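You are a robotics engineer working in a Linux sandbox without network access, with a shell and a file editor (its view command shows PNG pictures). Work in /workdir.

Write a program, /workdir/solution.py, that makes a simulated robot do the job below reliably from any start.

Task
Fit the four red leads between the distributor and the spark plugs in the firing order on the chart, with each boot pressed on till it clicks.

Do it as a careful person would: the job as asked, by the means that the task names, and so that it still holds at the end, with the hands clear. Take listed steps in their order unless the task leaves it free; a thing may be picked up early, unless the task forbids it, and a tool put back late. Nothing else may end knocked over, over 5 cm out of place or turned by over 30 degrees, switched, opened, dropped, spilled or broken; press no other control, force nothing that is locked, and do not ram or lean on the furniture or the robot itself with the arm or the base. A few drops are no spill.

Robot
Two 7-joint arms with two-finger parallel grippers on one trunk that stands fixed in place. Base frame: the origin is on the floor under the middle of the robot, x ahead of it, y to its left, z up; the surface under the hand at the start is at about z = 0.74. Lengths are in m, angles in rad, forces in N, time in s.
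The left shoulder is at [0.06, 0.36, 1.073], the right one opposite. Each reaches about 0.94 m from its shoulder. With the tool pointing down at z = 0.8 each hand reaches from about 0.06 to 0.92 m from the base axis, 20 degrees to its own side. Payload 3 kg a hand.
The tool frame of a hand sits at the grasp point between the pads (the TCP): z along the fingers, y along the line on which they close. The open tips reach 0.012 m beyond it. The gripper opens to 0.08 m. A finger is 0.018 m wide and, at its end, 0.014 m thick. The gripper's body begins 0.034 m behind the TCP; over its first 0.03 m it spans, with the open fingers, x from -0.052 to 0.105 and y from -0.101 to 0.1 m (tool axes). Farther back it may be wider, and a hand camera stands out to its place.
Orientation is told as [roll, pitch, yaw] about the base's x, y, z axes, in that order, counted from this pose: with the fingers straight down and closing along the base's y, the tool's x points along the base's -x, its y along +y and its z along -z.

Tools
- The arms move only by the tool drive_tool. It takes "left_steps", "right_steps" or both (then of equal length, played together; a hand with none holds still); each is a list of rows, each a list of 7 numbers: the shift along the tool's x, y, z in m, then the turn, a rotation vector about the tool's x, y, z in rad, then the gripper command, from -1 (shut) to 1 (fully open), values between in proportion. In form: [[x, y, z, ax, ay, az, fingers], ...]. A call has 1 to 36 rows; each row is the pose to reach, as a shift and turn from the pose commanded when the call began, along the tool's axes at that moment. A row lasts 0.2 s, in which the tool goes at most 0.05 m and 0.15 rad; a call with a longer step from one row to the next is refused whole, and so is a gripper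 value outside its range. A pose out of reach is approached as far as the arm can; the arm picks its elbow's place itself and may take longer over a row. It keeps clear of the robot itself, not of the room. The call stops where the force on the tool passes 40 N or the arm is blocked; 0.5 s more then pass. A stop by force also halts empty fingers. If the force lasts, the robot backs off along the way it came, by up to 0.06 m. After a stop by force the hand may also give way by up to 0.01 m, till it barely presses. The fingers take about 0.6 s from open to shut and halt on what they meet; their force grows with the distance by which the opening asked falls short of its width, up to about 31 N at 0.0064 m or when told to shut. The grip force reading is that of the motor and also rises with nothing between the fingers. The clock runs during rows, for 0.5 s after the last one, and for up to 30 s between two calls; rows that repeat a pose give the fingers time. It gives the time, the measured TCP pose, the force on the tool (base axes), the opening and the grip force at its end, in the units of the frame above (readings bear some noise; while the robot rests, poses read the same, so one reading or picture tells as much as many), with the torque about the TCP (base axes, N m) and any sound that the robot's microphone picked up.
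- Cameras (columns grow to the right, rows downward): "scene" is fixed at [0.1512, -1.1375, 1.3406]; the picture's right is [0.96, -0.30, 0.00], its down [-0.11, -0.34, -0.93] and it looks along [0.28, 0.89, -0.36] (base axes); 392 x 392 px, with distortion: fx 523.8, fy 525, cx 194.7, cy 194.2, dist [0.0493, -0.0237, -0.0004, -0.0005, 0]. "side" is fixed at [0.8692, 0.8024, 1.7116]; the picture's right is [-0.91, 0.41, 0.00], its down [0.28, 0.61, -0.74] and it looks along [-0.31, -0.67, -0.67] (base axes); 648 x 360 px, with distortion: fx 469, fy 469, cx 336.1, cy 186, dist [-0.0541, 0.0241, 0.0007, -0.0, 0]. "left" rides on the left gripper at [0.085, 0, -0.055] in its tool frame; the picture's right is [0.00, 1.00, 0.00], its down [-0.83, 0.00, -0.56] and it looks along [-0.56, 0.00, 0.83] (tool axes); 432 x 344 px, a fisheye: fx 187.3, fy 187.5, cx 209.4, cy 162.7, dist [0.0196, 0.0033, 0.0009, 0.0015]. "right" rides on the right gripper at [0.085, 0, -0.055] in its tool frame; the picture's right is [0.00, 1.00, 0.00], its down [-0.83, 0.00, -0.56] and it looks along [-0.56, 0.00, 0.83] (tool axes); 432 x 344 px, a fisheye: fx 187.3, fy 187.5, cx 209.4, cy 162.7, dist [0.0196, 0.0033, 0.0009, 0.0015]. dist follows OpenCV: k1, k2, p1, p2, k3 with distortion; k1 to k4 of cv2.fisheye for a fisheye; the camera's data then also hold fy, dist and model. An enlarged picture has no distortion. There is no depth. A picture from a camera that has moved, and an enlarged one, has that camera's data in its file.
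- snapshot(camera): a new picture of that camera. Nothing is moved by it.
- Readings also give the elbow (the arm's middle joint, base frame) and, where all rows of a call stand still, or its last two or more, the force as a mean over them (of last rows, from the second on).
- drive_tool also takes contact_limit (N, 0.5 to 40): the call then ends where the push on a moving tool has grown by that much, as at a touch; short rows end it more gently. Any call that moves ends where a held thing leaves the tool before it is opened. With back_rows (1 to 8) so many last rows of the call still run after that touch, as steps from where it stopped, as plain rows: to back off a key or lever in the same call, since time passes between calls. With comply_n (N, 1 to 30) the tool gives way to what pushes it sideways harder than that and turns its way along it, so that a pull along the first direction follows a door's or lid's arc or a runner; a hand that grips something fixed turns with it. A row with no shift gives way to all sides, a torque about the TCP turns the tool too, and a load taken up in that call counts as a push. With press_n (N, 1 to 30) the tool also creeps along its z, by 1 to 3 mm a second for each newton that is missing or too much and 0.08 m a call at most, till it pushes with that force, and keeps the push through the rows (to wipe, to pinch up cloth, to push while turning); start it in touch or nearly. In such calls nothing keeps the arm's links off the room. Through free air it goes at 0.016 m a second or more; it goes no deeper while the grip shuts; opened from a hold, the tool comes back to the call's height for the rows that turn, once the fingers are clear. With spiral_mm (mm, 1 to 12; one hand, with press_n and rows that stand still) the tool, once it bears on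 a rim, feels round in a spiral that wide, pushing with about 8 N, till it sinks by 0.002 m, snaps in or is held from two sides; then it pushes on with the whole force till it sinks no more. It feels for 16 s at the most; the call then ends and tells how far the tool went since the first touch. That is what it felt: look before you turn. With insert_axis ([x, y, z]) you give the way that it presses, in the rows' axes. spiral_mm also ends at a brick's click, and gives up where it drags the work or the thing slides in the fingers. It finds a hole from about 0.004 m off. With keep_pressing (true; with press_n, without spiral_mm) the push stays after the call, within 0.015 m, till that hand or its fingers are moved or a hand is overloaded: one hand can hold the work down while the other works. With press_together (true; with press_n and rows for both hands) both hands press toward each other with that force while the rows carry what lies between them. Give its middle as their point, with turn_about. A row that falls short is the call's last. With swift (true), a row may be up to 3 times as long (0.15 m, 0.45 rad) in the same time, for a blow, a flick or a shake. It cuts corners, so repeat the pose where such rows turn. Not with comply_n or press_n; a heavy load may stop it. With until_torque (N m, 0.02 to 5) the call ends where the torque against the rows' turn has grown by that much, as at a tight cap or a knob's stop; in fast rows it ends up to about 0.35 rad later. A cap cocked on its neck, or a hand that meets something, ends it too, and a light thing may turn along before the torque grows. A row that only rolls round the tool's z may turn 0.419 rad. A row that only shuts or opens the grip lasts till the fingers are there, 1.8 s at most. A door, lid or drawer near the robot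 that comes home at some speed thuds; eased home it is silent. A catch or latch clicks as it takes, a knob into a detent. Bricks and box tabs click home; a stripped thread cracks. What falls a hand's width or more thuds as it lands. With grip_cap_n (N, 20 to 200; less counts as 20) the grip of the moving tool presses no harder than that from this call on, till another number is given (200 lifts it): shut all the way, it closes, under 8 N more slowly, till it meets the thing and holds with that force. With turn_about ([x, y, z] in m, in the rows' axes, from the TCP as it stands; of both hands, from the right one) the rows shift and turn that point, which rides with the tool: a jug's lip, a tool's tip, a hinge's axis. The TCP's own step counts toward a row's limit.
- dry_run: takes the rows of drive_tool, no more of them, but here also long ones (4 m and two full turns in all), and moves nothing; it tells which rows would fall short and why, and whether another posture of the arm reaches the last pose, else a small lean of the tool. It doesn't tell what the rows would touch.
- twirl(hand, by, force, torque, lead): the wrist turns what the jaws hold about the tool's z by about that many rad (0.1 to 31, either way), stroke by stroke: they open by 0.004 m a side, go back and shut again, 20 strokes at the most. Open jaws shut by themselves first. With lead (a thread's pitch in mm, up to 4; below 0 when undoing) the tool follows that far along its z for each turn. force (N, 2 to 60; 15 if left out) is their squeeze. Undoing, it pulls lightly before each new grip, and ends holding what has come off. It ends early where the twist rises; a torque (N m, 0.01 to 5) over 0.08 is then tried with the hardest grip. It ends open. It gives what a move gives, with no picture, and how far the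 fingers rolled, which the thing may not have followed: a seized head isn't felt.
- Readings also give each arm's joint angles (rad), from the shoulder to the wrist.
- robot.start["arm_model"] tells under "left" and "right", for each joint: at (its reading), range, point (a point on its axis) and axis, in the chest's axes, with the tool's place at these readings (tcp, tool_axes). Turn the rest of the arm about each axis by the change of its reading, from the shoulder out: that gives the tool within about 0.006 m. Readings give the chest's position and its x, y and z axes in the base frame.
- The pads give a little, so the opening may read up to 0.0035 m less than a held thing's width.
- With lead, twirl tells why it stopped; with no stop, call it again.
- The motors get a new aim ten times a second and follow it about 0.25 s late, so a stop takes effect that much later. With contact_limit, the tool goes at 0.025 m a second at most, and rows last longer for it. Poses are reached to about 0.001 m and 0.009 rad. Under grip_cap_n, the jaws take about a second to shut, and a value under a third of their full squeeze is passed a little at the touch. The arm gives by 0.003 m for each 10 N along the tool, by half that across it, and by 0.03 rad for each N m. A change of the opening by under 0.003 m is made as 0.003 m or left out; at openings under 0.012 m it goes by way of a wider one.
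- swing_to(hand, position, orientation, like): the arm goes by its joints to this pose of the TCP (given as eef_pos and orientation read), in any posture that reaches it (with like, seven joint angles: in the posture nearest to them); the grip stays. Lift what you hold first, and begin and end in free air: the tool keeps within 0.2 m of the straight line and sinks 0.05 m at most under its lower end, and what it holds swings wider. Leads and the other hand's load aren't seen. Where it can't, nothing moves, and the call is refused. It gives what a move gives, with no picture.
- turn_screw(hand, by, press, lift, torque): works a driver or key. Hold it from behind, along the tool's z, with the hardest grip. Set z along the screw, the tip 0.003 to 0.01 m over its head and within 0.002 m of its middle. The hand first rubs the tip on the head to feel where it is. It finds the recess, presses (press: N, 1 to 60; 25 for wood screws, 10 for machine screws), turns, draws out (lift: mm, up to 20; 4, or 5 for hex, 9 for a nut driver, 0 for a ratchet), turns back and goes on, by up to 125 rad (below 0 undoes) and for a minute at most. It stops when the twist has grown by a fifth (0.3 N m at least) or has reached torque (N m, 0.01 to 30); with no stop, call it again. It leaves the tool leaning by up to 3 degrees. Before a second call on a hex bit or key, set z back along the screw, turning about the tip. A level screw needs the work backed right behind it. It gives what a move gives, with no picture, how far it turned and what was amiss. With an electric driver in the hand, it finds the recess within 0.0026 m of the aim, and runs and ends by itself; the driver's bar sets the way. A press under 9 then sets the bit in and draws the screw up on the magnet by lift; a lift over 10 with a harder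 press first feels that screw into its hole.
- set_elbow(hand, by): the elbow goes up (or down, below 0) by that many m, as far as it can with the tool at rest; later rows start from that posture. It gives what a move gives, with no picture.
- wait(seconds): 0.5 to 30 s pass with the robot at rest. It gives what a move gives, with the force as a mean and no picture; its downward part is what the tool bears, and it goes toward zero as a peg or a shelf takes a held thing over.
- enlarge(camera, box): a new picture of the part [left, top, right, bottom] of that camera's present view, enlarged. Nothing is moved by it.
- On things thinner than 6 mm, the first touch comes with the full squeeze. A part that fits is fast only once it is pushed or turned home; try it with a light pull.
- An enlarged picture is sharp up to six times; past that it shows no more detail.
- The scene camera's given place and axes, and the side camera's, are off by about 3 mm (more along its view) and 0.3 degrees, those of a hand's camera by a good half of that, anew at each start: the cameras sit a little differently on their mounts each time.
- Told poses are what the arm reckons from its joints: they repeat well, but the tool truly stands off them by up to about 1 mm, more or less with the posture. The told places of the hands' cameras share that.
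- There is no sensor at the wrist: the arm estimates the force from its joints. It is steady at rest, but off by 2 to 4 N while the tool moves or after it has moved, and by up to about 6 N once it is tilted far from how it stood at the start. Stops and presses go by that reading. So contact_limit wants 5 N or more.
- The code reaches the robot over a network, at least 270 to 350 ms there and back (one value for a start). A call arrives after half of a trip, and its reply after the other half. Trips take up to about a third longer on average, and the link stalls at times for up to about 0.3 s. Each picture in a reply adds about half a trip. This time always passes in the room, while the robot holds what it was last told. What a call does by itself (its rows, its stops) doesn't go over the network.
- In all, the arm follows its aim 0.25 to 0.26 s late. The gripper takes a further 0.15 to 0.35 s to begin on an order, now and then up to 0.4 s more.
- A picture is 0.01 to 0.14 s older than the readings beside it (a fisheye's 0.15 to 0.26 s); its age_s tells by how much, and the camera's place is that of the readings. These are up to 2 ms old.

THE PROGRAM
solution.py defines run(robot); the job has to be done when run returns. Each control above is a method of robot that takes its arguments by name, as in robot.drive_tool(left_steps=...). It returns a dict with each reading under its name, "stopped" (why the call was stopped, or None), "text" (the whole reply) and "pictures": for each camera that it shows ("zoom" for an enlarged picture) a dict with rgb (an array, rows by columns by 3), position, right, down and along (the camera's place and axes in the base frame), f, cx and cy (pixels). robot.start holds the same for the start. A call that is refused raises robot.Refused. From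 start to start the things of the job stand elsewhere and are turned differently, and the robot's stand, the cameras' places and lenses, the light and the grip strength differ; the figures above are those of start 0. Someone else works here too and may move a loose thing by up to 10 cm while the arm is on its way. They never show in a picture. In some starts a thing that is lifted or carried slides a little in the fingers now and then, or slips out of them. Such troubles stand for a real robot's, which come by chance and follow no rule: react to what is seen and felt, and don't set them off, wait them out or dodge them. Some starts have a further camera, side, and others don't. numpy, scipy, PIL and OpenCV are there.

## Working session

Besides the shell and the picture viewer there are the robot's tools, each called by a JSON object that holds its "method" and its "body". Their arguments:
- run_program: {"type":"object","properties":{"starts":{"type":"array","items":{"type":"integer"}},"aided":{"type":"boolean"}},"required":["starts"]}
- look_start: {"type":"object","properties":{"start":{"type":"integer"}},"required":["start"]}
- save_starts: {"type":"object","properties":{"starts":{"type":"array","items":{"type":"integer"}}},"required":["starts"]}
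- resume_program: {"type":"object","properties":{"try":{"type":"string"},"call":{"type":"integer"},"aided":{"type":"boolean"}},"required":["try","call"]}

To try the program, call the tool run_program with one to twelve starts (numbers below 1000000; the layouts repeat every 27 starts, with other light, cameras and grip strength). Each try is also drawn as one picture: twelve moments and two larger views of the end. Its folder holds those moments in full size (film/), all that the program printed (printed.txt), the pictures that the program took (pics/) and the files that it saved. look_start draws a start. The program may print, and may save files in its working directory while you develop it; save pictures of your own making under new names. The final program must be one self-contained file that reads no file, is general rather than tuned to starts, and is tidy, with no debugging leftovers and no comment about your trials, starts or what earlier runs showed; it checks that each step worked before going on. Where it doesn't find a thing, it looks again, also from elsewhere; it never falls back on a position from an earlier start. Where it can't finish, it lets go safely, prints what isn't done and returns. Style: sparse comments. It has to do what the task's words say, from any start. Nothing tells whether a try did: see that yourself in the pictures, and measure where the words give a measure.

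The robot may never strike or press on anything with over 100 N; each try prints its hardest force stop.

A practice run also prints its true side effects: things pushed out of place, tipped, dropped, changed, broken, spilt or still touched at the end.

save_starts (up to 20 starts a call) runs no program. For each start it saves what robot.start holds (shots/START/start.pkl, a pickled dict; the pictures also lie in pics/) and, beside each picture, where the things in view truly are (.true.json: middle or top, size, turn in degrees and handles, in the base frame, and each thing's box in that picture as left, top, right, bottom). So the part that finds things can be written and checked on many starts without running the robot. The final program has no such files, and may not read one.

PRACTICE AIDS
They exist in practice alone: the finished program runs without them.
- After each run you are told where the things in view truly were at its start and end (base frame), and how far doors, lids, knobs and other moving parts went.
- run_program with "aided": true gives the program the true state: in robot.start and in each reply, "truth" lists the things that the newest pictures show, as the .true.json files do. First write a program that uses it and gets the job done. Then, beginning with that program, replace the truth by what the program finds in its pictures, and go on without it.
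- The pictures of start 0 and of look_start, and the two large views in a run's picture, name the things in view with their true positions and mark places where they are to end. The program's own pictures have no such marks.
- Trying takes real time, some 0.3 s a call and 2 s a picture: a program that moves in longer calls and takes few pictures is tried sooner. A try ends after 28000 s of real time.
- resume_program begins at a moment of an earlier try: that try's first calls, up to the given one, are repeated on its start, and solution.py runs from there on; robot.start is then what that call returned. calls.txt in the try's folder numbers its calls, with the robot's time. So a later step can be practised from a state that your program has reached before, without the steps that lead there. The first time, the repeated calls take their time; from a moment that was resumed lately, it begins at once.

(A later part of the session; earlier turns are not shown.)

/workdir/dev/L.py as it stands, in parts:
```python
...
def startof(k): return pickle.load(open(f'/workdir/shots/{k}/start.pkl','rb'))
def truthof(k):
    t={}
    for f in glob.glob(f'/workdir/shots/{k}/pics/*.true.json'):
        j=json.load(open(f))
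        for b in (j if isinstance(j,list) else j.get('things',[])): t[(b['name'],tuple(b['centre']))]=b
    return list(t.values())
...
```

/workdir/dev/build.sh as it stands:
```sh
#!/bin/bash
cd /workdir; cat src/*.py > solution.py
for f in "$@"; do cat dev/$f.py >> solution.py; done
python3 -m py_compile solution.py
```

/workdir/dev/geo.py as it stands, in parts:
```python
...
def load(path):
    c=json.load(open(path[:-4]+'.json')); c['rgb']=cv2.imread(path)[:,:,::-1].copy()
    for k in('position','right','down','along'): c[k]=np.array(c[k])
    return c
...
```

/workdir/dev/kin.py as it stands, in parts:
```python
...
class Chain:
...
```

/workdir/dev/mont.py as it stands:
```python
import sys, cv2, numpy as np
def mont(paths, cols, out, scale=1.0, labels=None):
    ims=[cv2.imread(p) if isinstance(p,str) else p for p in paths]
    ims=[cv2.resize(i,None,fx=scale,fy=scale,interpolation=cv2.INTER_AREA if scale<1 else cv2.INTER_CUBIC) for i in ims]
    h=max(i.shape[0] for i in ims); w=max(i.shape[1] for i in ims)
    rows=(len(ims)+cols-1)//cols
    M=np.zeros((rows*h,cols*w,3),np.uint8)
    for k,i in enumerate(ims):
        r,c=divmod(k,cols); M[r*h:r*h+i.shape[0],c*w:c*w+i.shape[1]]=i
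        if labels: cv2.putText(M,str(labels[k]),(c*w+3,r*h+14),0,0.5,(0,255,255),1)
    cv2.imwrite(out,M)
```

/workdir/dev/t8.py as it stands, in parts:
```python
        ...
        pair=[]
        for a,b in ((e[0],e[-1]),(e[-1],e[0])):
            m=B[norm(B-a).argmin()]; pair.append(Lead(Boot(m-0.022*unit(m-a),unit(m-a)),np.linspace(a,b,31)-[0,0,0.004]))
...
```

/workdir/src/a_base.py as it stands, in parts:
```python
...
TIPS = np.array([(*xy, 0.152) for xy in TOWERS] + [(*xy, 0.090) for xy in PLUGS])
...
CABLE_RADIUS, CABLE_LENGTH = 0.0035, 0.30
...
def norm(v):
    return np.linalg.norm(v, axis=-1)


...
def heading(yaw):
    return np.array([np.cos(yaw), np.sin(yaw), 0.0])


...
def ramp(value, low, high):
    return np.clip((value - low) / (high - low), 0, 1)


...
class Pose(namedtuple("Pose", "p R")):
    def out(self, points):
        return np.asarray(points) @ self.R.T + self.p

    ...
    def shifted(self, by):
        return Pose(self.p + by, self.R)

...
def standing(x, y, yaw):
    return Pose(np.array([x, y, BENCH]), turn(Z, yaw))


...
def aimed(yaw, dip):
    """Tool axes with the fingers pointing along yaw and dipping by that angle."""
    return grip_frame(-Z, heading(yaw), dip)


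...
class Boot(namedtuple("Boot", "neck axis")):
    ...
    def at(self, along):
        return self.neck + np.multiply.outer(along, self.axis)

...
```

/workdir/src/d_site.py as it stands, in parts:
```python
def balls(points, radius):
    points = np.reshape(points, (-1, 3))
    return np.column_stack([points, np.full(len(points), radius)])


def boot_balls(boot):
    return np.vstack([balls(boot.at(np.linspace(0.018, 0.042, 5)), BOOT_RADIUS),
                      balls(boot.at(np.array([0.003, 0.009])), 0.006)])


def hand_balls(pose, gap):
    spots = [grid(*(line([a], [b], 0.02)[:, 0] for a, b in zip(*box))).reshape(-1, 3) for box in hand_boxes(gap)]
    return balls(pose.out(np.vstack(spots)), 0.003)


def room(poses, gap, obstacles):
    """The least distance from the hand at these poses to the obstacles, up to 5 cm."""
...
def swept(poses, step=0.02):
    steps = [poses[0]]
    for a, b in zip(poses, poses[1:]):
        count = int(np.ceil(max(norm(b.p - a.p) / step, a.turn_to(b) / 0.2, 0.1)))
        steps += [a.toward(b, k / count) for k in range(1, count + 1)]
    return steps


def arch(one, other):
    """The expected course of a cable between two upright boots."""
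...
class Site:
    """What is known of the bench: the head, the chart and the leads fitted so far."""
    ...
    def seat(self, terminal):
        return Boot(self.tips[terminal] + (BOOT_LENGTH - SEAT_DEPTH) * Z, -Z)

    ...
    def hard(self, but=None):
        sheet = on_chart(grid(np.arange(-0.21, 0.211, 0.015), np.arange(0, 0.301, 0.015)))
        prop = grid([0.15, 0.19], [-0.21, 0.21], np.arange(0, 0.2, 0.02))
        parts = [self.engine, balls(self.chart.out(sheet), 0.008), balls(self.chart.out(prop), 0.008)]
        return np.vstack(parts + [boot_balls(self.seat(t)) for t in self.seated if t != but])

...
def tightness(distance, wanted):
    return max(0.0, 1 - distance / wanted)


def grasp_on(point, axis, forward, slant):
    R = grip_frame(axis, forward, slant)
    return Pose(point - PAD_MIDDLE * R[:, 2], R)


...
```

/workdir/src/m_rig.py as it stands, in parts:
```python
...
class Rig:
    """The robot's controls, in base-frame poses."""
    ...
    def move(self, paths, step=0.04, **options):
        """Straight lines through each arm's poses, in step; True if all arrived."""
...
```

```bash
cd /workdir/dev; python3 -c "
from L import *
T=truthof(0)
for b in T: print({k:v for k,v in b.items() if k!='box'})
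"; cat x1.py; cat show.py; cat kin.py | head -80
```

```text
{'name': 'red plug lead', 'centre': [0.435, 0.021, 0.744], 'corners': [[0.422, -0.128, 0.749], [0.422, -0.128, 0.749], [0.452, 0.17, 0.749], [0.452, 0.17, 0.749]], 'top_z': 0.749}
{'name': 'lead boot', 'centre': [0.454, 0.192, 0.749], 'size': [0.018, 0.018, 0.048], 'yaw': -8.0, 'tilt': 90, 'foot_top_z': [0.74, 0.758]}
{'name': 'lead boot', 'centre': [0.421, -0.15, 0.749], 'size': [0.018, 0.018, 0.048], 'yaw': -105.0, 'tilt': 90, 'foot_top_z': [0.74, 0.758]}
{'name': 'red plug lead', 'centre': [0.454, -0.1, 0.744], 'corners': [[0.435, -0.249, 0.749], [0.435, -0.249, 0.749], [0.471, 0.049, 0.749], [0.471, 0.049, 0.749]], 'top_z': 0.749}
{'name': 'lead boot', 'centre': [0.473, 0.071, 0.749], 'size': [0.018, 0.018, 0.048], 'yaw': 24.0, 'tilt': 90, 'foot_top_z': [0.74, 0.758]}
{'name': 'lead boot', 'centre': [0.432, -0.271, 0.749], 'size': [0.018, 0.018, 0.048], 'yaw': 149.0, 'tilt': 90, 'foot_top_z': [0.74, 0.758]}
{'name': 'red plug lead', 'centre': [0.641, -0.094, 0.744], 'corners': [[0.641, 0.056, 0.749], [0.641, -0.244, 0.749], [0.641, -0.244, 0.749], [0.641, 0.056, 0.749]], 'top_z': 0.749}
{'name': 'lead boot', 'centre': [0.641, 0.078, 0.749], 'size': [0.018, 0.018, 0.048], 'yaw': -5.0, 'tilt': 90, 'foot_top_z': [0.74, 0.758]}
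{'name': 'lead boot', 'centre': [0.641, -0.266, 0.749], 'size': [0.018, 0.018, 0.048], 'yaw': -8.0, 'tilt': 90, 'foot_top_z': [0.74, 0.758]}
{'name': 'red plug lead', 'centre': [0.683, -0.099, 0.744], 'corners': [[0.685, 0.051, 0.749], [0.681, -0.249, 0.749], [0.681, -0.249, 0.749], [0.685, 0.051, 0.749]], 'top_z': 0.749}
{'name': 'lead boot', 'centre': [0.685, 0.073, 0.749], 'size': [0.018, 0.018, 0.048], 'yaw': -6.0, 'tilt': 90, 'foot_top_z': [0.74, 0.758]}
{'name': 'lead boot', 'centre': [0.68, -0.271, 0.749], 'size': [0.018, 0.018, 0.048], 'yaw': -176.0, 'tilt': 90, 'foot_top_z': [0.74, 0.758]}
{'name': 'firing order chart', 'centre': [0.846, -0.145, 0.873], 'size': [0.42, 0.193, 0.265], 'yaw': -95.0, 'tilt': 0, 'foot_top_z': [0.74, 1.005]}
def run(robot):
    rig=Rig(robot); L,R=rig.arms
    ok=rig.move({a:[Pose(np.array([0.38,a.side*0.2-0.0,1.12]),aimed(0,np.radians(70)))] for a in rig.arms})
    vs=[rig.look(a.name) for a in rig.arms]
    h=find_head(vs)
    print(ok,h)
    if h is None: h=np.array([0.54,-0.05,0])
    H=standing(*h)
    for a in rig.arms:
        rig.look(a.name,H.out([0.26,0,0.12]),0.26)
        rig.look(a.name,H.out(TIPS),0.03)
    for k,dx in enumerate((-0.06,0.06)):
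        P={a:[Pose(H.out([dx*a.side,a.side*0.24,0.36]),aimed(a.inward,np.radians(90)))] for a in rig.arms}
        ok=rig.move(P)
        if not ok: print('FAIL',rig.left.pose.p.round(3),rig.right.pose.p.round(3))
        for a in rig.arms:
            rig.look(a.name)
            if k==0: rig.look(a.name,H.out(TIPS[TIPS[:,1]*a.side>-0.03]),0.03)
    rig.look('scene')
import sys,glob,os; sys.path.insert(0,'/workdir/dev')
from mont import *
run=sorted(glob.glob('/workdir/runs/*'))[-1] if len(sys.argv)<2 or sys.argv[1]=='-' else glob.glob(f'/workdir/runs/{sys.argv[1]}*')[0]
pat=sys.argv[2] if len(sys.argv)>2 else 'zoom'
f=[x for x in sorted(glob.glob(run+'/pics/*.png')) if '000_' not in x and (pat=='all' or pat in x)]
if len(sys.argv)>3: a,b=sys.argv[3].split(':'); f=f[int(a or 0):int(b) if b else None]
ims=[cv2.imread(x) for x in f]; ims=[cv2.resize(i,None,fx=432/max(i.shape),fy=432/max(i.shape),interpolation=cv2.INTER_AREA) for i in ims]
mont(ims,4,'/workdir/dev/m1.png',1,[x.split('/')[-1] for x in f]); print(run,len(f))
import numpy as np, pickle
from lib0 import *
def skew(a): return np.array([[0,-a[2],a[1]],[a[2],0,-a[0]],[-a[1],a[0],0]])
class Chain:
    def __init__(s,start,side):
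        m=start['arm_model'][side]; c=np.array(start['chest position'])
        s.q0=np.array(m['at']); s.lo,s.hi=np.array(m['range']).T
        s.pt=np.array(m['point'])+c; s.ax=np.array([unit(a) for a in m['axis']]); s.tcp=np.array(m['tcp'])+c; s.Rt=np.array(m['tool_axes']).T
        s.K=np.array([skew(a) for a in s.ax]); s.K2=s.K@s.K
    def fk(s,q):
        q=np.atleast_2d(q); n=len(q); R=np.tile(np.eye(3),(n,1,1)); t=np.zeros((n,3)); P=[];A=[]
        for j in range(7):
            P.append(R@s.pt[j]+t); A.append(R@s.ax[j]); d=(q[:,j]-s.q0[j])[:,None,None]
            R=R@(np.eye(3)+np.sin(d)*s.K[j]+(1-np.cos(d))*s.K2[j]); t=P[-1]-R@s.pt[j]
        return R@s.tcp+t,R@s.Rt,np.stack(P,1),np.stack(A,1)
    def ik(s,p,R,q,it=60):
        q=np.array(q,float); mid=(s.lo+s.hi)/2; half=(s.hi-s.lo)/2
        for k in range(it):
            x,M,P,A=s.fk(q); e=np.concatenate([p-x,0.3*Rot.from_matrix(R@M.transpose(0,2,1)).as_rotvec()],1)
            J=np.concatenate([np.cross(A,x[:,None]-P),0.3*A],2).transpose(0,2,1)
            Ji=J.transpose(0,2,1)@np.linalg.inv(J@J.transpose(0,2,1)+1e-3*np.eye(6))
            u=(q-mid)/half; g=-0.3*u**7*(k<it-8)
            dq=(Ji@e[...,None])[...,0]+g-(Ji@(J@g[...,None]))[...,0]
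            dq*=np.minimum(1,0.4/(np.abs(dq).max(1,keepdims=True)+1e-9)); q=np.clip(q+dq,s.lo,s.hi)
        return q,np.linalg.norm(e,axis=1),np.minimum(q-s.lo,s.hi-q).min(1)
```

View /workdir/start0/pics/000_side.png

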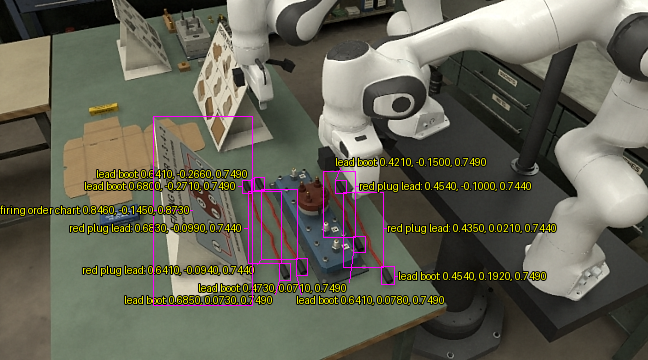

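```bash
cd /workdir/dev; sed -i 's/((e\[0\],e\[-1\]),(e\[-1\],e\[0\]))/((e[0],e[2]),(e[2],e[0]))/' t8.py; time python3 t8.py
```

```text
0 0.8L a22 s0 k-0 r20 | 0.8R a22 s0 k-0 r21 | 6.7R a34 s0 k0 r8 | 5.1L a22 s-3 k26 r12 0.9
1 0.8L a22 s0 k0 r27 | 0.8R a22 s0 k0 r21 | 1.0L a22 s0 k-13 r12 | 0.9R a22 s-0 k0 r30 0.9
2 0.2L a22 s37 k-0 r50 | 4.5L a22 s-10 k-13 r22 | 4.5L a22 s-10 k-13 r0 | 0.2R a22 s37 k-0 r13 0.9
3 0.8L a22 s0 k-0 r37 | 1.1R a22 s-12 k-13 r16 | 0.2L a22 s37 k0 r25 | 2.0L a34 s-21 k26 r12 0.9
4 0.4L a22 s36 k-13 r15 | 0.8R a22 s0 k-0 r21 | 0.2L a22 s37 k0 r24 | 0.2R a22 s37 k0 r33 0.9
5 0.8L a22 s0 k0 r29 | 1.1R a22 s-24 k-0 r15 | 3.4R a22 s16 k13 r11 | 0.9R a22 s0 k-13 r18 0.9
6 0.2L a22 s37 k-0 r20 | 3.5R a34 s4 k-38 r9 | 0.8L a22 s33 k-26 r16 | 0.2R a22 s37 k-0 r25 0.9
7 NONE [[-0.21, 0.17], [-0.02, 0.45]][0.2  0.04 0.  ] | 0.1L a22 s37 k-0 r41 | 0.8L a22 s33 k-26 r19 | 2.3R a34 s-14 k-26 r12 0.8
8 0.4L a22 s36 k-13 r12 | 0.8R a22 s0 k0 r20 | 0.8R a22 s0 k-0 r25 | 0.8R a22 s0 k-0 r23 0.9
9 0.8L a22 s33 k-26 r18 | 0.4R a22 s36 k-13 r12 | 0.2L a22 s37 k-0 r22 | 0.8R a22 s0 k0 r18 0.9
10 3.0R a34 s14 k-38 r41 | 4.9R a22 s-24 k0 r13 | 2.7L a34 s0 k-13 r6 | 0.2R a22 s37 k0 r14 0.9
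11 0.2L a22 s37 k-0 r31 | 0.8R a22 s0 k0 r33 | 0.2L a22 s37 k0 r19 | 0.8R a22 s33 k26 r12 1.0
12 0.8R a22 s33 k26 r17 | 0.2R a22 s37 k-0 r13 | 1.2R a22 s-23 k-13 r24 | 0.2R a22 s37 k0 r27 1.0
13 0.4L a22 s36 k13 r19 | 0.8R a22 s0 k-0 r15 | 1.3L a22 s-12 k-13 r11 | 0.2R a22 s37 k0 r50 1.0
14 0.8L a22 s0 k0 r22 | 0.2R a22 s37 k-0 r41 | 0.2L a22 s37 k0 r16 | 0.7R a22 s36 k13 r11 1.1
15 0.2L a22 s37 k-0 r33 | 1.8R a22 s-24 k0 r9 | 2.0L a34 s0 k-26 r11 | 0.2R a22 s37 k0 r34 1.0
16 0.2L a22 s37 k0 r21 | 2.4R a22 s-19 k-38 r12 | 0.8L a22 s33 k-26 r15 | 3.0R a-50 s0 k-2 r15 0.9
17 0.4L a22 s36 k-13 r19 | 1.4L a34 s-24 k0 r16 | 0.8L a22 s0 k-0 r35 | 0.2R a22 s37 k0 r16 0.9
18 0.8L a22 s0 k-0 r20 | 0.2R a22 s37 k-0 r17 | 1.0L a22 s-12 k0 r12 | 0.2R a22 s37 k0 r31 1.0
19 0.8R a22 s0 k0 r15 | 2.6R a34 s-9 k-38 r13 | 1.4L a22 s37 k-25 r14 | 0.2R a22 s37 k0 r13 1.0
20 0.2L a22 s37 k0 r32 | 0.9R a22 s0 k-13 r27 | 4.1R a22 s-24 k0 r8 | 1.7R a34 s0 k26 r20 0.9
21 0.4L a22 s36 k13 r19 | 0.9R a22 s-0 k-0 r25 | 1.2R a34 s0 k13 r15 | 0.9L a22 s0 k13 r13 0.9
22 0.4L a22 s36 k-13 r15 | 0.2R a22 s37 k0 r21 | 0.8L a22 s0 k-0 r28 | 0.9R a22 s0 k13 r12 0.9
23 0.2L a22 s37 k0 r28 | 0.8R a22 s33 k26 r12 | 3.9L a22 s-12 k0 r2 | 0.2R a22 s37 k-0 r45 1.0
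24 0.2L a22 s37 k0 r12 | 2.3R a34 s-10 k-13 r10 | 0.2L a22 s37 k0 r15 | 0.8L a22 s0 k0 r15 0.9
25 0.8L a22 s33 k-26 r13 | 1.1R a34 s0 k0 r15 | 0.2L a22 s37 k-0 r37 | 2.8R a22 s33 k26 r4 0.9
26 0.4L a22 s36 k13 r16 | 0.2R a22 s37 k0 r32 | 2.3L a22 s14 k-38 r16 | 0.8R a22 s0 k-0 r49 0.9
real	0m28.965s
user	0m28.510s
sys	0m0.620s
```

```bash
cd /workdir/dev; cat > t9.py <<'E'
from L import *
import kin
st=startof(0); CH={s:kin.Chain(st,s) for s in ('left','right')}
H=standing(0.55,-0.05,0); C=standing(0.74,-0.05,0)
W=[(0,4),(1,5),(2,6),(3,7)]
site=Site(H,C,W)
def pose_at(t,yaw,rise,back):
    b=site.seat(t); return grasp_on(b.at(HOLD),-Z,heading(yaw),SLANT).shifted(rise*Z-back*heading(yaw))
base=site.hard()
for li,(t,p) in enumerate(W):
  for term in (t,p):
    other=t+p-term; side=1 if TIPS[term,1]>TIPS[other,1] else -1
    print('lead',li+1,'term',term,'L' if side>0 else 'R')
    rows={'eng':[]}
    yaws=np.arange(30,181,15)
    for y in yaws:
        yaw=-side*np.radians(y)
        best={}
        for back in (0,0.04,0.08):
            path=swept([pose_at(term,yaw,0,0),pose_at(term,yaw,0.03,0),pose_at(term,yaw,0.04+0.75*back,back),pose_at(term,yaw,0.22,back)],0.015)
            best.setdefault('eng',[]).append(room(path,0.028,base))
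            for lj,(t2,p2) in enumerate(W):
                if lj==li: continue
                best.setdefault(f'b{lj+1}',[]).append(room(path,0.028,np.vstack([boot_balls(site.seat(t2)),boot_balls(site.seat(p2))])))
                best.setdefault(f'c{lj+1}',[]).append(room(path,0.028,balls(arch(site.seat(t2).neck,site.seat(p2).neck),CABLE_RADIUS)))
        for k,v in best.items(): rows.setdefault(k,[]).append(f'{max(v)*1000:3.0f}' if k[0]!='c' else f'{v[0]*1000:3.0f}/{v[2]*1000:<3.0f}')
    if li==0 and term==0: print('    ',' '.join(f'{y:<7d}' for y in yaws))
    for k,v in rows.items():
        if all(x.strip() in('50','50/50') for x in v): continue
        print(f'{k:4s}',' '.join(f'{x:7s}' for x in v))
E
time python3 t9.py
```

```text
lead 1 term 0 R
     30      45      60      75      90      105     120     135     150     165     180    
eng    6       9       9       9       9       7       6       9       6       7       9    
b2    -9      -8     -11     -14     -15     -14     -11      -8      -9      -5       1    
c2   -10/-6  -12/-12 -16/-16 -15/-15 -17/-17 -17/-15 -15/-15 -13/-13 -12/-6   -9/-2  -10/-5 
b3    16       9       5       6       0     -13      -9      -8     -11     -14     -15    
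c3    -9/-9  -15/-14 -27/-27 -27/-26 -27/-28 -26/-27 -25/-28 -28/-26 -28/-28 -16/-16 -16/-16
b4    23      16       7      -5     -15      -9      -5      -5      -5      -9     -15    
c4    -2/15  -15/-3  -25/-21 -27/-28 -30/-30 -46/-46 -33/-33 -28/-28 -28/-26 -21/-19 -16/-16
lead 1 term 4 L
eng    9       1     -22     -35     -35     -35     -22       1       9      -3      -1    
b2    25      28      34      40      45      40      34      28      25      25      19    
c2    31/31   34/34   40/40   46/46   50/50   46/46   40/40   34/34   31/31   28/28   14/14 
b3    50      50      50      50      50      50      50      50      50      31      17    
c3    50/50   50/50   50/50   50/50   50/50   50/50   50/50   50/50   50/50   37/40   23/24 
lead 2 term 1 R
eng    9       9       9       9       9       7       6       9       9       9       9    
b1     5       9      16      20      25      20      16       9       5       6       1    
c1    10/10   15/15   21/21   26/26   30/30   26/26   21/21   15/15   10/10   11/11    4/4  
b3    38      42      38      32      24      19      20      16       7      -5     -15    
c3     3/7    -6/-6  -14/-14 -16/-16 -16/-15 -19/-19 -20/-20 -18/-18 -15/-17 -16/-15 -17/-16
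b4    16       9       5       6       1      -5      -9      -8     -11     -14     -15    
c4    -6/-4  -16/-16 -28/-28 -24/-27 -28/-23 -26/-26 -25/-25 -26/-27 -28/-28 -16/-16 -16/-16
lead 2 term 5 L
eng    9       9      -3      -2       9      -2      -3       9       9      -2     -12    
b1    -6     -14      -7      -6      -7      -6      -7     -14      -6       6      19    
c1   -14/-14 -16/-15 -19/-19 -24/-24 -26/-26 -24/-24 -19/-19 -15/-15 -13/-13  -8/-1   -6/14 
b3    33      39      44      46      42      35      30      28      21       4     -12    
c3    37/50   43/50   49/50   50/50   46/50   39/50   34/50   32/46   27/30   10/17   -6/5  
b4    50      50      50      50      50      50      50      50      43      16      -4    
c4    50/50   50/50   50/50   50/50   50/50   50/50   50/50   50/50   49/50   22/26    2/7  
lead 3 term 2 L
eng    9       9       6       7       9       9       9       9       9       9       9    
b1   -11      -8      -9      -5       1       6       5       9      16      20      25    
c1   -28/-28 -26/-27 -25/-25 -26/-26 -28/-23 -24/-27 -28/-28 -16/-16  -6/-4   13/13   22/30 
b2     7      16      20      19      24      32      38      42      38      32      26    
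c2   -15/-17 -18/-18 -20/-20 -19/-19 -16/-15 -16/-16 -14/-14  -6/-6    3/7     7/19   12/26 
b4     5       9      16      20      25      20      16       9       5       6       1    
c4    10/10   15/15   21/21   26/26   30/30   26/26   21/21   15/15   10/10   11/11    4/4  
lead 3 term 6 R
eng    9       9      -3      -2       9      -2      -3       9       9      -2     -12    
b1    43      50      50      50      50      50      50      50      50      50      31    
c1    49/50   50/50   50/50   50/50   50/50   50/50   50/50   50/50   50/50   50/50   36/39 
b2    21      28      30      35      42      46      44      39      33      29      27    
c2    27/30   32/46   34/50   39/50   46/50   50/50   49/50   43/50   37/50   33/50   28/39 
b4    -6     -14      -7      -6      -7      -6      -7     -14      -6       4     -12    
c4   -13/-13 -15/-15 -19/-19 -24/-24 -26/-26 -24/-24 -19/-19 -16/-15 -14/-14  -9/-2   -9/5  
lead 4 term 3 L
eng    6       9       6       7       9       9       9       9       6       7       9    
b1    -5      -5      -5      -9     -15      -5       7      16      23      22      26    
c1   -28/-26 -28/-28 -33/-33 -46/-46 -30/-30 -27/-28 -25/-21 -15/-3   -2/15   21/28   31/31 
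b2   -11      -8      -9     -13       0       6       5       9      16      20      25    
c2   -28/-28 -28/-26 -25/-28 -26/-27 -27/-28 -27/-26 -27/-27 -15/-14  -9/-9   12/12   21/30 
b3    -9      -8     -11     -14     -15     -14     -11      -8      -9      -5       1    
c3   -12/-6  -13/-13 -15/-15 -17/-15 -17/-17 -15/-15 -16/-16 -12/-12 -10/-6   -8/-2   -7/3  
lead 4 term 7 R
eng    9       1     -22     -35     -35     -35     -22       1       9      -3      -1    
b2    50      50      50      50      50      50      50      50      50      50      38    
c2    50/50   50/50   50/50   50/50   50/50   50/50   50/50   50/50   50/50   50/50   44/46 
b3    25      28      34      40      45      40      34      28      25      25      19    
c3    31/31   34/34   40/40   46/46   50/50   46/46   40/40   34/34   31/31   28/28    7/13 
real	0m3.448s
user	0m3.420s
sys	0m0.084s
```

```bash
cd /workdir; cat > dev/x2.py <<'E'
def run(robot):
    rig=Rig(robot); L,R=rig.arms
    k=int(round(robot.start['left_eef_pos'][0]*1e4))
    import time
    rig.move({L:[Pose(np.array([0.5,0.45,1.2]),aimed(0,np.radians(80)))],R:[Pose(np.array([0.55,-0.2,1.15]),aimed(R.inward,np.radians(80)))]})
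    key=robot.start['truth']
    x={0:0.38,1:0.48,2:0.55,3:0.61}[KEY(robot)]
    rig.move({R:[Pose(np.array([x,-0.15,1.15]),aimed(R.inward,SLANT))]})
    print('x',x,'yaws -30..210')
    for y,z in ((-0.2,0.836),(-0.135,0.836),(-0.085,0.836),(-0.035,0.836),(-0.07,0.9),(-0.02,0.9),(0.03,0.9),(0.07,0.9)):
        s=''
        for yaw in range(-30,211,15):
            Rm=aimed(np.radians(yaw),SLANT)
            t=robot.dry_run(**rig.rows({R:[Pose(np.array([x,y,1.12]),Rm),Pose(np.array([x,y,z]),Rm)]}))['text']
            s+=' .' if 'every row' in t else (' B' if 'body' in t else ' R')
            s+='1' if 'row 1' in t else ' '
            s+='+' if 'another posture' in t else ' '
        print(f'{y:6.3f} {z:.2f}',s)
def KEY(robot):
    import pickle
    return int(np.argmin([norm(np.array(p)-robot.start['left_eef_pos']) for p in STARTS]))
E
python3 - <<'E' >> dev/x2.py
import pickle
print('STARTS=',[pickle.load(open(f'/workdir/shots/{k}/start.pkl','rb'))['left_eef_pos'] for k in range(4)])
E
tail -1 dev/x2.py; dev/build.sh x2
```

```text
STARTS= [[0.553, 0.1515, 1.0763], [0.5454, 0.1227, 1.0887], [0.5384, 0.2864, 1.089], [0.6031, 0.2949, 1.1007]]
```

{"method": "run_program", "body": {"starts": [0,1,2,3], "aided": true}}

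```text
start 0: the program ran to its end; ended at 54 s after 138 calls; force stops 0; side effects: none; picture: runs/014_start0/film.png
truly, at the start (base frame, m): red plug lead middle [0.435, 0.021, 0.744]; lead boot middle [0.454, 0.192, 0.749], turned -8.0 degrees; lead boot middle [0.421, -0.15, 0.749], turned -105.0 degrees; red plug lead middle [0.454, -0.1, 0.744]; lead boot middle [0.473, 0.071, 0.749], turned 24.0 degrees; lead boot middle [0.432, -0.271, 0.749], turned 149.0 degrees; red plug lead middle [0.641, -0.094, 0.744]; lead boot middle [0.641, 0.078, 0.749], turned -5.0 degrees; lead boot middle [0.641, -0.266, 0.749], turned -8.0 degrees; red plug lead middle [0.683, -0.099, 0.744]; lead boot middle [0.685, 0.073, 0.749], turned -6.0 degrees; lead boot middle [0.68, -0.271, 0.749], turned -176.0 degrees; firing order chart middle [0.846, -0.145, 0.873], turned -95.0 degrees
truly, at the end (base frame, m): red plug lead middle [0.435, 0.021, 0.744]; lead boot middle [0.454, 0.192, 0.749], turned -8.0 degrees; lead boot middle [0.421, -0.15, 0.749], turned -105.0 degrees; red plug lead middle [0.454, -0.1, 0.744]; lead boot middle [0.473, 0.071, 0.749], turned 24.0 degrees; lead boot middle [0.432, -0.271, 0.749], turned 149.0 degrees; red plug lead middle [0.641, -0.094, 0.744]; lead boot middle [0.641, 0.078, 0.749], turned -5.0 degrees; lead boot middle [0.641, -0.266, 0.749], turned -8.0 degrees; red plug lead middle [0.683, -0.099, 0.744]; lead boot middle [0.685, 0.073, 0.749], turned -6.0 degrees; lead boot middle [0.68, -0.271, 0.749], turned -176.0 degrees
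x 0.38 yaws -30..210
-0.200 0.84  .   .   R + R + R   R + .   .   .   .   .   .   .   .   .   .   .  
-0.135 0.84  .   .   .   .   R   .   .   .   .   .   .   .   .   .   .   .   .  
-0.085 0.84  .   .   .   .   .   R + .   .   .   .   .   .   .   .   .   .   .  
-0.035 0.84  .   .   .   .   .   .   .   .   .   .   .   .   .   .   .   .   .  
-0.070 0.90  .   .   .   .   .   .   .   .   .   .   .   .   .   .   .   .   .  
-0.020 0.90  .   .   .   .   .   .   .   .   .   .   .   .   .   .   .   .   .  
 0.030 0.90  .   .   .   .   .   .   .   .   .   .   .   .   .   .   .   .   .  
 0.070 0.90  .   .   .   .   .   .   .   .   .   .   .   .   .   .   .   .   .

start 1: the program ran to its end; ended at 52 s after 138 calls; force stops 0; side effects: none; picture: runs/014_start1/film.png
truly, at the start (base frame, m): red plug lead middle [0.418, 0.011, 0.744]; lead boot middle [0.426, 0.183, 0.749], turned -7.0 degrees; lead boot middle [0.41, -0.161, 0.749], turned -10.0 degrees; red plug lead middle [0.446, -0.112, 0.744]; lead boot middle [0.452, 0.06, 0.749], turned -8.0 degrees; lead boot middle [0.44, -0.284, 0.749], turned -178.0 degrees; red plug lead middle [0.717, 0.003, 0.755]; lead boot middle [0.688, 0.169, 0.751], turned 15.0 degrees; lead boot middle [0.701, -0.166, 0.749], turned 169.0 degrees; red plug lead middle [0.676, -0.155, 0.748]; lead boot middle [0.714, 0.012, 0.749], turned -10.0 degrees; lead boot middle [0.62, -0.318, 0.75], turned 169.0 degrees; firing order chart middle [0.845, -0.083, 0.873], turned -91.0 degrees
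truly, at the end (base frame, m): red plug lead middle [0.418, 0.011, 0.744]; lead boot middle [0.426, 0.183, 0.749], turned -7.0 degrees; lead boot middle [0.41, -0.161, 0.749], turned -10.0 degrees; red plug lead middle [0.446, -0.112, 0.744]; lead boot middle [0.452, 0.06, 0.749], turned -8.0 degrees; lead boot middle [0.44, -0.284, 0.749], turned -178.0 degrees; red plug lead middle [0.717, 0.003, 0.755]; lead boot middle [0.688, 0.169, 0.751], turned 15.0 degrees; lead boot middle [0.701, -0.166, 0.749], turned 169.0 degrees; red plug lead middle [0.676, -0.155, 0.748]; lead boot middle [0.714, 0.012, 0.749], turned -10.0 degrees; lead boot middle [0.62, -0.318, 0.75], turned 169.0 degrees
x 0.48 yaws -30..210
-0.200 0.84  .   .   .   .   .   .   .   .   .   .   .   .   .   .   .   .   .  
-0.135 0.84  .   .   .   .   .   .   .   .   .   .   .   .   .   .   .   .   .  
-0.085 0.84  .   .   .   .   .   .   .   .   .   .   .   .   .   .   .   .   .  
-0.035 0.84  .   .   .   .   .   .   .   .   .   .   .   .   .   .   .   .   .  
-0.070 0.90  .   .   .   .   .   .   .   .   .   .   .   .   .   .   .   .   .  
-0.020 0.90  .   .   .   .   .   .   .   .   .   .   .   .   .   .   .   .   .  
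 0.030 0.90  .   .   .   .   .   .   .   .   .   .   .   .   .   .   .   .   .  
 0.070 0.90  .   .   .   .   .   .   .   .   .   .   .   .   .   .   .   R1+ R1+

start 2: the program ran to its end; ended at 51 s after 138 calls; force stops 0; side effects: none; picture: runs/014_start2/film.png
truly, at the start (base frame, m): red plug lead middle [0.26, 0.132, 0.744]; lead boot middle [0.253, 0.304, 0.749], turned -2.0 degrees; lead boot middle [0.268, -0.04, 0.749], turned -5.0 degrees; red plug lead middle [0.295, 0.064, 0.744]; lead boot middle [0.284, 0.236, 0.749], turned -2.0 degrees; lead boot middle [0.306, -0.107, 0.749], turned -172.0 degrees; red plug lead middle [0.547, 0.039, 0.751]; lead boot middle [0.485, 0.199, 0.749], turned 23.0 degrees; lead boot middle [0.576, -0.129, 0.75], turned -175.0 degrees; red plug lead middle [0.519, -0.12, 0.744]; lead boot middle [0.589, 0.037, 0.749], turned 23.0 degrees; lead boot middle [0.463, -0.282, 0.749], turned 163.0 degrees; firing order chart middle [0.703, -0.014, 0.873], turned -96.0 degrees; brown mailer right lid wing middle [0.722, -0.442, 0.741], turned to 0.0 degrees (shut 90.0, open 0.0)
truly, at the end (base frame, m): red plug lead middle [0.26, 0.132, 0.744]; lead boot middle [0.253, 0.304, 0.749], turned -2.0 degrees; lead boot middle [0.268, -0.04, 0.749], turned -5.0 degrees; red plug lead middle [0.295, 0.064, 0.744]; lead boot middle [0.284, 0.236, 0.749], turned -2.0 degrees; lead boot middle [0.306, -0.107, 0.749], turned -172.0 degrees; red plug lead middle [0.547, 0.039, 0.751]; lead boot middle [0.485, 0.199, 0.749], turned 23.0 degrees; lead boot middle [0.576, -0.129, 0.75], turned -175.0 degrees; red plug lead middle [0.519, -0.12, 0.744]; lead boot middle [0.589, 0.037, 0.749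], turned 23.0 degrees; lead boot middle [0.463, -0.282, 0.749], turned 163.0 degrees; firing order chart middle [0.703, -0.014, 0.873], turned -96.0 degrees
truly, parts that move: brown mailer right lid wing turns from 90 (shut) to 0 (open) degrees: 0 at the start, 0 to 0 on the way, 0 at the end
x 0.55 yaws -30..210
-0.200 0.84  .   .   .   .   .   .   .   .   .   .   .   .   .   .   .   .   .  
-0.135 0.84  .   .   .   .   .   .   .   .   .   .   .   .   .   .   .   .   .  
-0.085 0.84  .   .   .   .   .   .   .   .   .   .   .   .   .   .   .   .   .  
-0.035 0.84  .   .   .   .   .   .   .   .   .   .   .   .   .   .   .   R1+ R1+
-0.070 0.90  .   .   .   .   .   .   .   .   .   .   .   .   .   .   .   .   R1+
-0.020 0.90  .   .   .   .   .   .   .   .   .   .   .   .   .   .   .   R1+ R1+
 0.030 0.90  .   .   .   .   .   .   .   .   .   .   .   .   .   .   R1+ R1  R1 
 0.070 0.90  .   .   .   .   .   .   .   .   .   .   .   .   .   .   R1+ R1  R1

start 3: the program ran to its end; ended at 48 s after 138 calls; force stops 0; side effects: none; picture: runs/014_start3/film.png
truly, at the start (base frame, m): red plug lead middle [0.298, 0.088, 0.744]; lead boot middle [0.316, 0.259, 0.749], turned -7.0 degrees; lead boot middle [0.284, -0.083, 0.749], turned 0.0 degrees; red plug lead middle [0.271, -0.001, 0.744]; lead boot middle [0.289, 0.17, 0.749], turned 12.0 degrees; lead boot middle [0.254, -0.172, 0.749], turned 179.0 degrees; red plug lead middle [0.504, 0.113, 0.744]; lead boot middle [0.512, 0.285, 0.749], turned -7.0 degrees; lead boot middle [0.497, -0.059, 0.749], turned -10.0 degrees; red plug lead middle [0.565, 0.029, 0.744]; lead boot middle [0.567, 0.201, 0.749], turned -6.0 degrees; lead boot middle [0.563, -0.143, 0.749], turned -176.0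 degrees; firing order chart middle [0.716, 0.023, 0.873], turned -97.0 degrees; brown mailer right lid wing middle [0.722, -0.442, 0.741], turned to 0.0 degrees (shut 90.0, open 0.0); bearing shell carton middle [0.9, -0.25, 0.75], turned 176.0 degrees; brown mailer right back ear middle [0.821, -0.431, 0.741], turned to 0.0 degrees (shut 90.0, open 0.0)
truly, at the end (base frame, m): red plug lead middle [0.298, 0.088, 0.744]; lead boot middle [0.316, 0.259, 0.749], turned -7.0 degrees; lead boot middle [0.284, -0.083, 0.749], turned 0.0 degrees; red plug lead middle [0.271, -0.001, 0.744]; lead boot middle [0.289, 0.17, 0.749], turned 12.0 degrees; lead boot middle [0.254, -0.172, 0.749], turned 179.0 degrees; red plug lead middle [0.504, 0.113, 0.744]; lead boot middle [0.512, 0.285, 0.749], turned -7.0 degrees; lead boot middle [0.497, -0.059, 0.749], turned -10.0 degrees; red plug lead middle [0.565, 0.029, 0.744]; lead boot middle [0.567, 0.201, 0.749], turned -6.0 degrees; lead boot middle [0.563, -0.143, 0.749], turned -176.0 degrees; firing order chart middle [0.716, 0.023, 0.873], turned -97.0 degrees
truly, parts that move: brown mailer right lid wing turns from 90 (shut) to 0 (open) degrees: 0 at the start, 0 to 0 on the way, 0 at the end; brown mailer right back ear turns from 90 (shut) to 0 (open) degrees: 0 at the start, 0 to 0 on the way, 0 at the end
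x 0.61 yaws -30..210
-0.200 0.84  .   .   .   .   .   .   .   .   .   .   .   .   .   .   .   R1+ R1+
-0.135 0.84  .   .   .   .   .   .   .   .   .   .   .   .   .   .   R1+ R1+ R1+
-0.085 0.84  .   .   .   .   .   .   .   .   .   .   .   .   .   .   R1+ R1  R1 
-0.035 0.84  .   .   .   .   .   .   .   .   .   .   .   .   .   R1+ R1  R1  R1 
-0.070 0.90  .   .   .   .   .   .   .   .   .   .   .   .   .   .   R1+ R1  R1 
-0.020 0.90  .   .   .   .   .   .   .   .   .   .   .   .   .   R1+ R1  R1  R1 
 0.030 0.90  .   .   .   .   .   .   .   .   .   .   .   .   .   R1+ R1  R1  R1 
 0.070 0.90  .   .   .   .   .   .   .   .   .   .   .   .   .   R1  R1  R1  R1
```

```bash
cd /workdir/dev; cat > t9.py <<'E'
from L import *
W=[(0,4),(1,5),(2,6),(3,7)]
for HP,CX in (((0.55,-0.05),0.20),((0.6,0),0.2),((0.4,0),0.2)):
    H=standing(*HP,0); C=standing(HP[0]+CX,HP[1],0)
    site=Site(H,C,W)
    def pose_at(t,yaw,rise,back):
        b=site.seat(t); return grasp_on(b.at(HOLD),-Z,heading(yaw),SLANT).shifted(rise*Z-back*heading(yaw))
    base=site.hard(); yaws=np.radians(np.arange(-180,180,10)); backs=(0,0.05)
    T={}
    for term in range(8):
        for iy,yaw in enumerate(yaws):
            for back in backs:
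                path=swept([pose_at(term,yaw,0,0),pose_at(term,yaw,0.03,0),pose_at(term,yaw,0.04+0.75*back,back),pose_at(term,yaw,0.22,back)],0.02)
                T[term,iy,back]=(room(path,0.026,base),[room(path,0.026,np.vstack([boot_balls(site.seat(a)),boot_balls(site.seat(b))])) for a,b in W],
                   [room(path,0.026,balls(arch(site.seat(a).neck,site.seat(b).neck),CABLE_RADIUS)) for a,b in W],path)
    def opts(term,side,done):
        o=[]
        for iy,yaw in enumerate(yaws):
            own=(np.degrees(-side*yaw)+90)%360-90
            if own<-41: continue
            for back in backs:
                e,b,c,path=T[term,iy,back]
                far=max(norm(p.out([0,0,-0.21])-[0.06,side*0.36,1.073]) for p in path)
                if far>0.755: continue
                hard=min([e]+[b[j] for j in done]); soft=min([0.05]+[c[j] for j in done])
                o.append((4*tightness(hard,0.008)**2+0.5*tightness(soft,0.01)+0.3*(abs(own-90)/90)**2+ramp(far,0.72,0.755)*0.5+back,own,back,hard,soft,path))
        return sorted(o,key=lambda o:o[0])[:14]
    memo={}
    def lead(i,done):
        key=(i,frozenset(done))
        if key not in memo:
            best=(99,'')
            for tl,tr in (W[i],W[i][::-1]):
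                for a,b in product(opts(tl,1,done),opts(tr,-1,done)):
                    c=a[0]+b[0]
                    if c>=best[0]: continue
                    wl,wr=(x[5][0].out([0,0,-0.3]) for x in (a,b))
                    c+=8*max(0,0.15-(wl[1]-wr[1]))*(abs(wl[0]-wr[0])<0.3)
                    if c>=best[0]: continue
                    hh=min(room([a[5][0],a[5][-1]],0.026,hand_balls(b[5][0].shifted(-0.08*b[5][0].R[:,2]),0.018)),room([a[5][-1]],0.018,hand_balls(b[5][-1].shifted(-0.05*b[5][0].R[:,2]),0.018)))
                    c+=3*tightness(hh,0.03)
                    if c<best[0]: best=(c,f'{i+1}: L{tl}@{a[1]:.0f} h{a[3]*1e3:.0f} s{a[4]*1e3:.0f} R{tr}@{b[1]:.0f} h{b[3]*1e3:.0f} s{b[4]*1e3:.0f} hh{hh*1e3:.0f}')
            memo[key]=best
        return memo[key]
    res=sorted((sum(lead(o[k],o[:k])[0] for k in range(4)),o) for o in permutations(range(4)))
    print(HP)
    for c,o in res[:4]: print(f'{c:.1f}',' | '.join(lead(o[k],o[:k])[1] for k in range(4)))
E
time python3 t9.py
```

```text
(0.55, -0.05)
2.0 3: L2@90 h8 s50 R6@90 h8 s50 hh50 | 2: L5@90 h8 s46 R1@20 h8 s17 hh50 | 1: L4@140 h8 s33 R0@-10 h7 s10 hh50 | 4: L7@0 h8 s14 R3@140 h8 s-4 hh41
2.0 3: L2@90 h8 s50 R6@90 h8 s50 hh50 | 2: L5@90 h8 s46 R1@20 h8 s17 hh50 | 4: L7@0 h8 s14 R3@140 h8 s-4 hh41 | 1: L4@140 h8 s33 R0@-10 h7 s10 hh50
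2.0 3: L2@90 h8 s50 R6@90 h8 s50 hh50 | 4: L7@0 h8 s14 R3@140 h8 s-4 hh41 | 2: L5@90 h8 s46 R1@10 h8 s9 hh50 | 1: L4@140 h8 s33 R0@-10 h7 s10 hh50
2.3 2: L5@90 h8 s50 R1@90 h8 s50 hh50 | 1: L4@140 h8 s33 R0@-10 h7 s10 hh50 | 3: L6@-20 h8 s15 R2@140 h8 s9 hh30 | 4: L7@0 h8 s14 R3@140 h8 s-4 hh41
(0.6, 0)
2.2 3: L2@90 h8 s50 R6@90 h8 s50 hh50 | 2: L5@90 h8 s46 R1@20 h8 s17 hh50 | 4: L7@0 h8 s14 R3@130 h8 s-10 hh50 | 1: L4@140 h8 s33 R0@-10 h7 s10 hh50
2.2 3: L2@90 h8 s50 R6@90 h8 s50 hh50 | 2: L5@90 h8 s46 R1@20 h8 s17 hh50 | 1: L4@140 h8 s33 R0@-10 h7 s10 hh50 | 4: L7@0 h8 s14 R3@130 h8 s-10 hh50
2.3 3: L2@90 h8 s50 R6@90 h8 s50 hh50 | 4: L7@0 h8 s14 R3@130 h8 s-10 hh50 | 2: L5@90 h8 s46 R1@10 h8 s9 hh50 | 1: L4@140 h8 s33 R0@-10 h7 s10 hh50
3.0 2: L5@90 h8 s50 R1@90 h8 s50 hh50 | 3: L6@-20 h8 s21 R2@130 h8 s7 hh50 | 1: L4@140 h8 s33 R0@-10 h7 s10 hh50 | 4: L7@0 h8 s14 R3@130 h8 s-10 hh50
(0.4, 0)
1.4 2: L5@90 h8 s50 R1@90 h8 s50 hh50 | 3: L2@160 h8 s17 R6@90 h8 s46 hh50 | 1: L4@140 h8 s33 R0@-10 h7 s10 hh50 | 4: L7@0 h8 s14 R3@170 h7 s10 hh50
1.4 2: L5@90 h8 s50 R1@90 h8 s50 hh50 | 3: L2@160 h8 s17 R6@90 h8 s46 hh50 | 4: L7@0 h8 s14 R3@170 h7 s10 hh50 | 1: L4@140 h8 s33 R0@-10 h7 s10 hh50
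1.4 3: L2@90 h8 s50 R6@90 h8 s50 hh50 | 2: L5@90 h8 s46 R1@20 h8 s17 hh50 | 1: L4@140 h8 s33 R0@-10 h7 s10 hh50 | 4: L7@0 h8 s14 R3@170 h7 s10 hh50
1.4 3: L2@90 h8 s50 R6@90 h8 s50 hh50 | 2: L5@90 h8 s46 R1@20 h8 s17 hh50 | 4: L7@0 h8 s14 R3@170 h7 s10 hh50 | 1: L4@140 h8 s33 R0@-10 h7 s10 hh50
real	0m30.127s
user	0m30.191s
sys	0m0.079s
```

```bash
cd /workdir; python3 dev/show.py 007 all; ls runs/007_start0/pics | head -60 | tr '\n' ' '
```

```text
/workdir/runs/007_start0 39
000_left.json 000_left.png 000_right.json 000_right.png 000_scene.json 000_scene.png 000_side.json 000_side.png 012_right.json 012_right.png 013_zoom.json 013_zoom.png 015_right.json 015_right.png 020_right.json 020_right.png 021_zoom.json 021_zoom.png 022_scene.json 022_scene.png 023_zoom.json 023_zoom.png 027_right.json 027_right.png 028_zoom.json 028_zoom.png 033_right.json 033_right.png 034_zoom.json 034_zoom.png 035_left.json 035_left.png 036_zoom.json 036_zoom.png 037_scene.json 037_scene.png 038_zoom.json 038_zoom.png 040_right.json 040_right.png 042_right.json 042_right.png 045_right.json 045_right.png 047_right.json 047_right.png 049_right.json 049_right.png 052_right.json 052_right.png 054_right.json 054_right.png 056_right.json 056_right.png 059_right.json 059_right.png 061_right.json 061_right.png 063_right.json 063_right.png 
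```

View /workdir/dev/m1.png

```text
read_image /workdir/dev/m1.png failed: ret.returncode=1, ret.stderr=b'convert: the picture is 1728x4320 pixels; each side may be at most 4096\n'
```

```bash
cd /workdir; python3 dev/show.py 007 all 6:14
```

```text
/workdir/runs/007_start0 8
```

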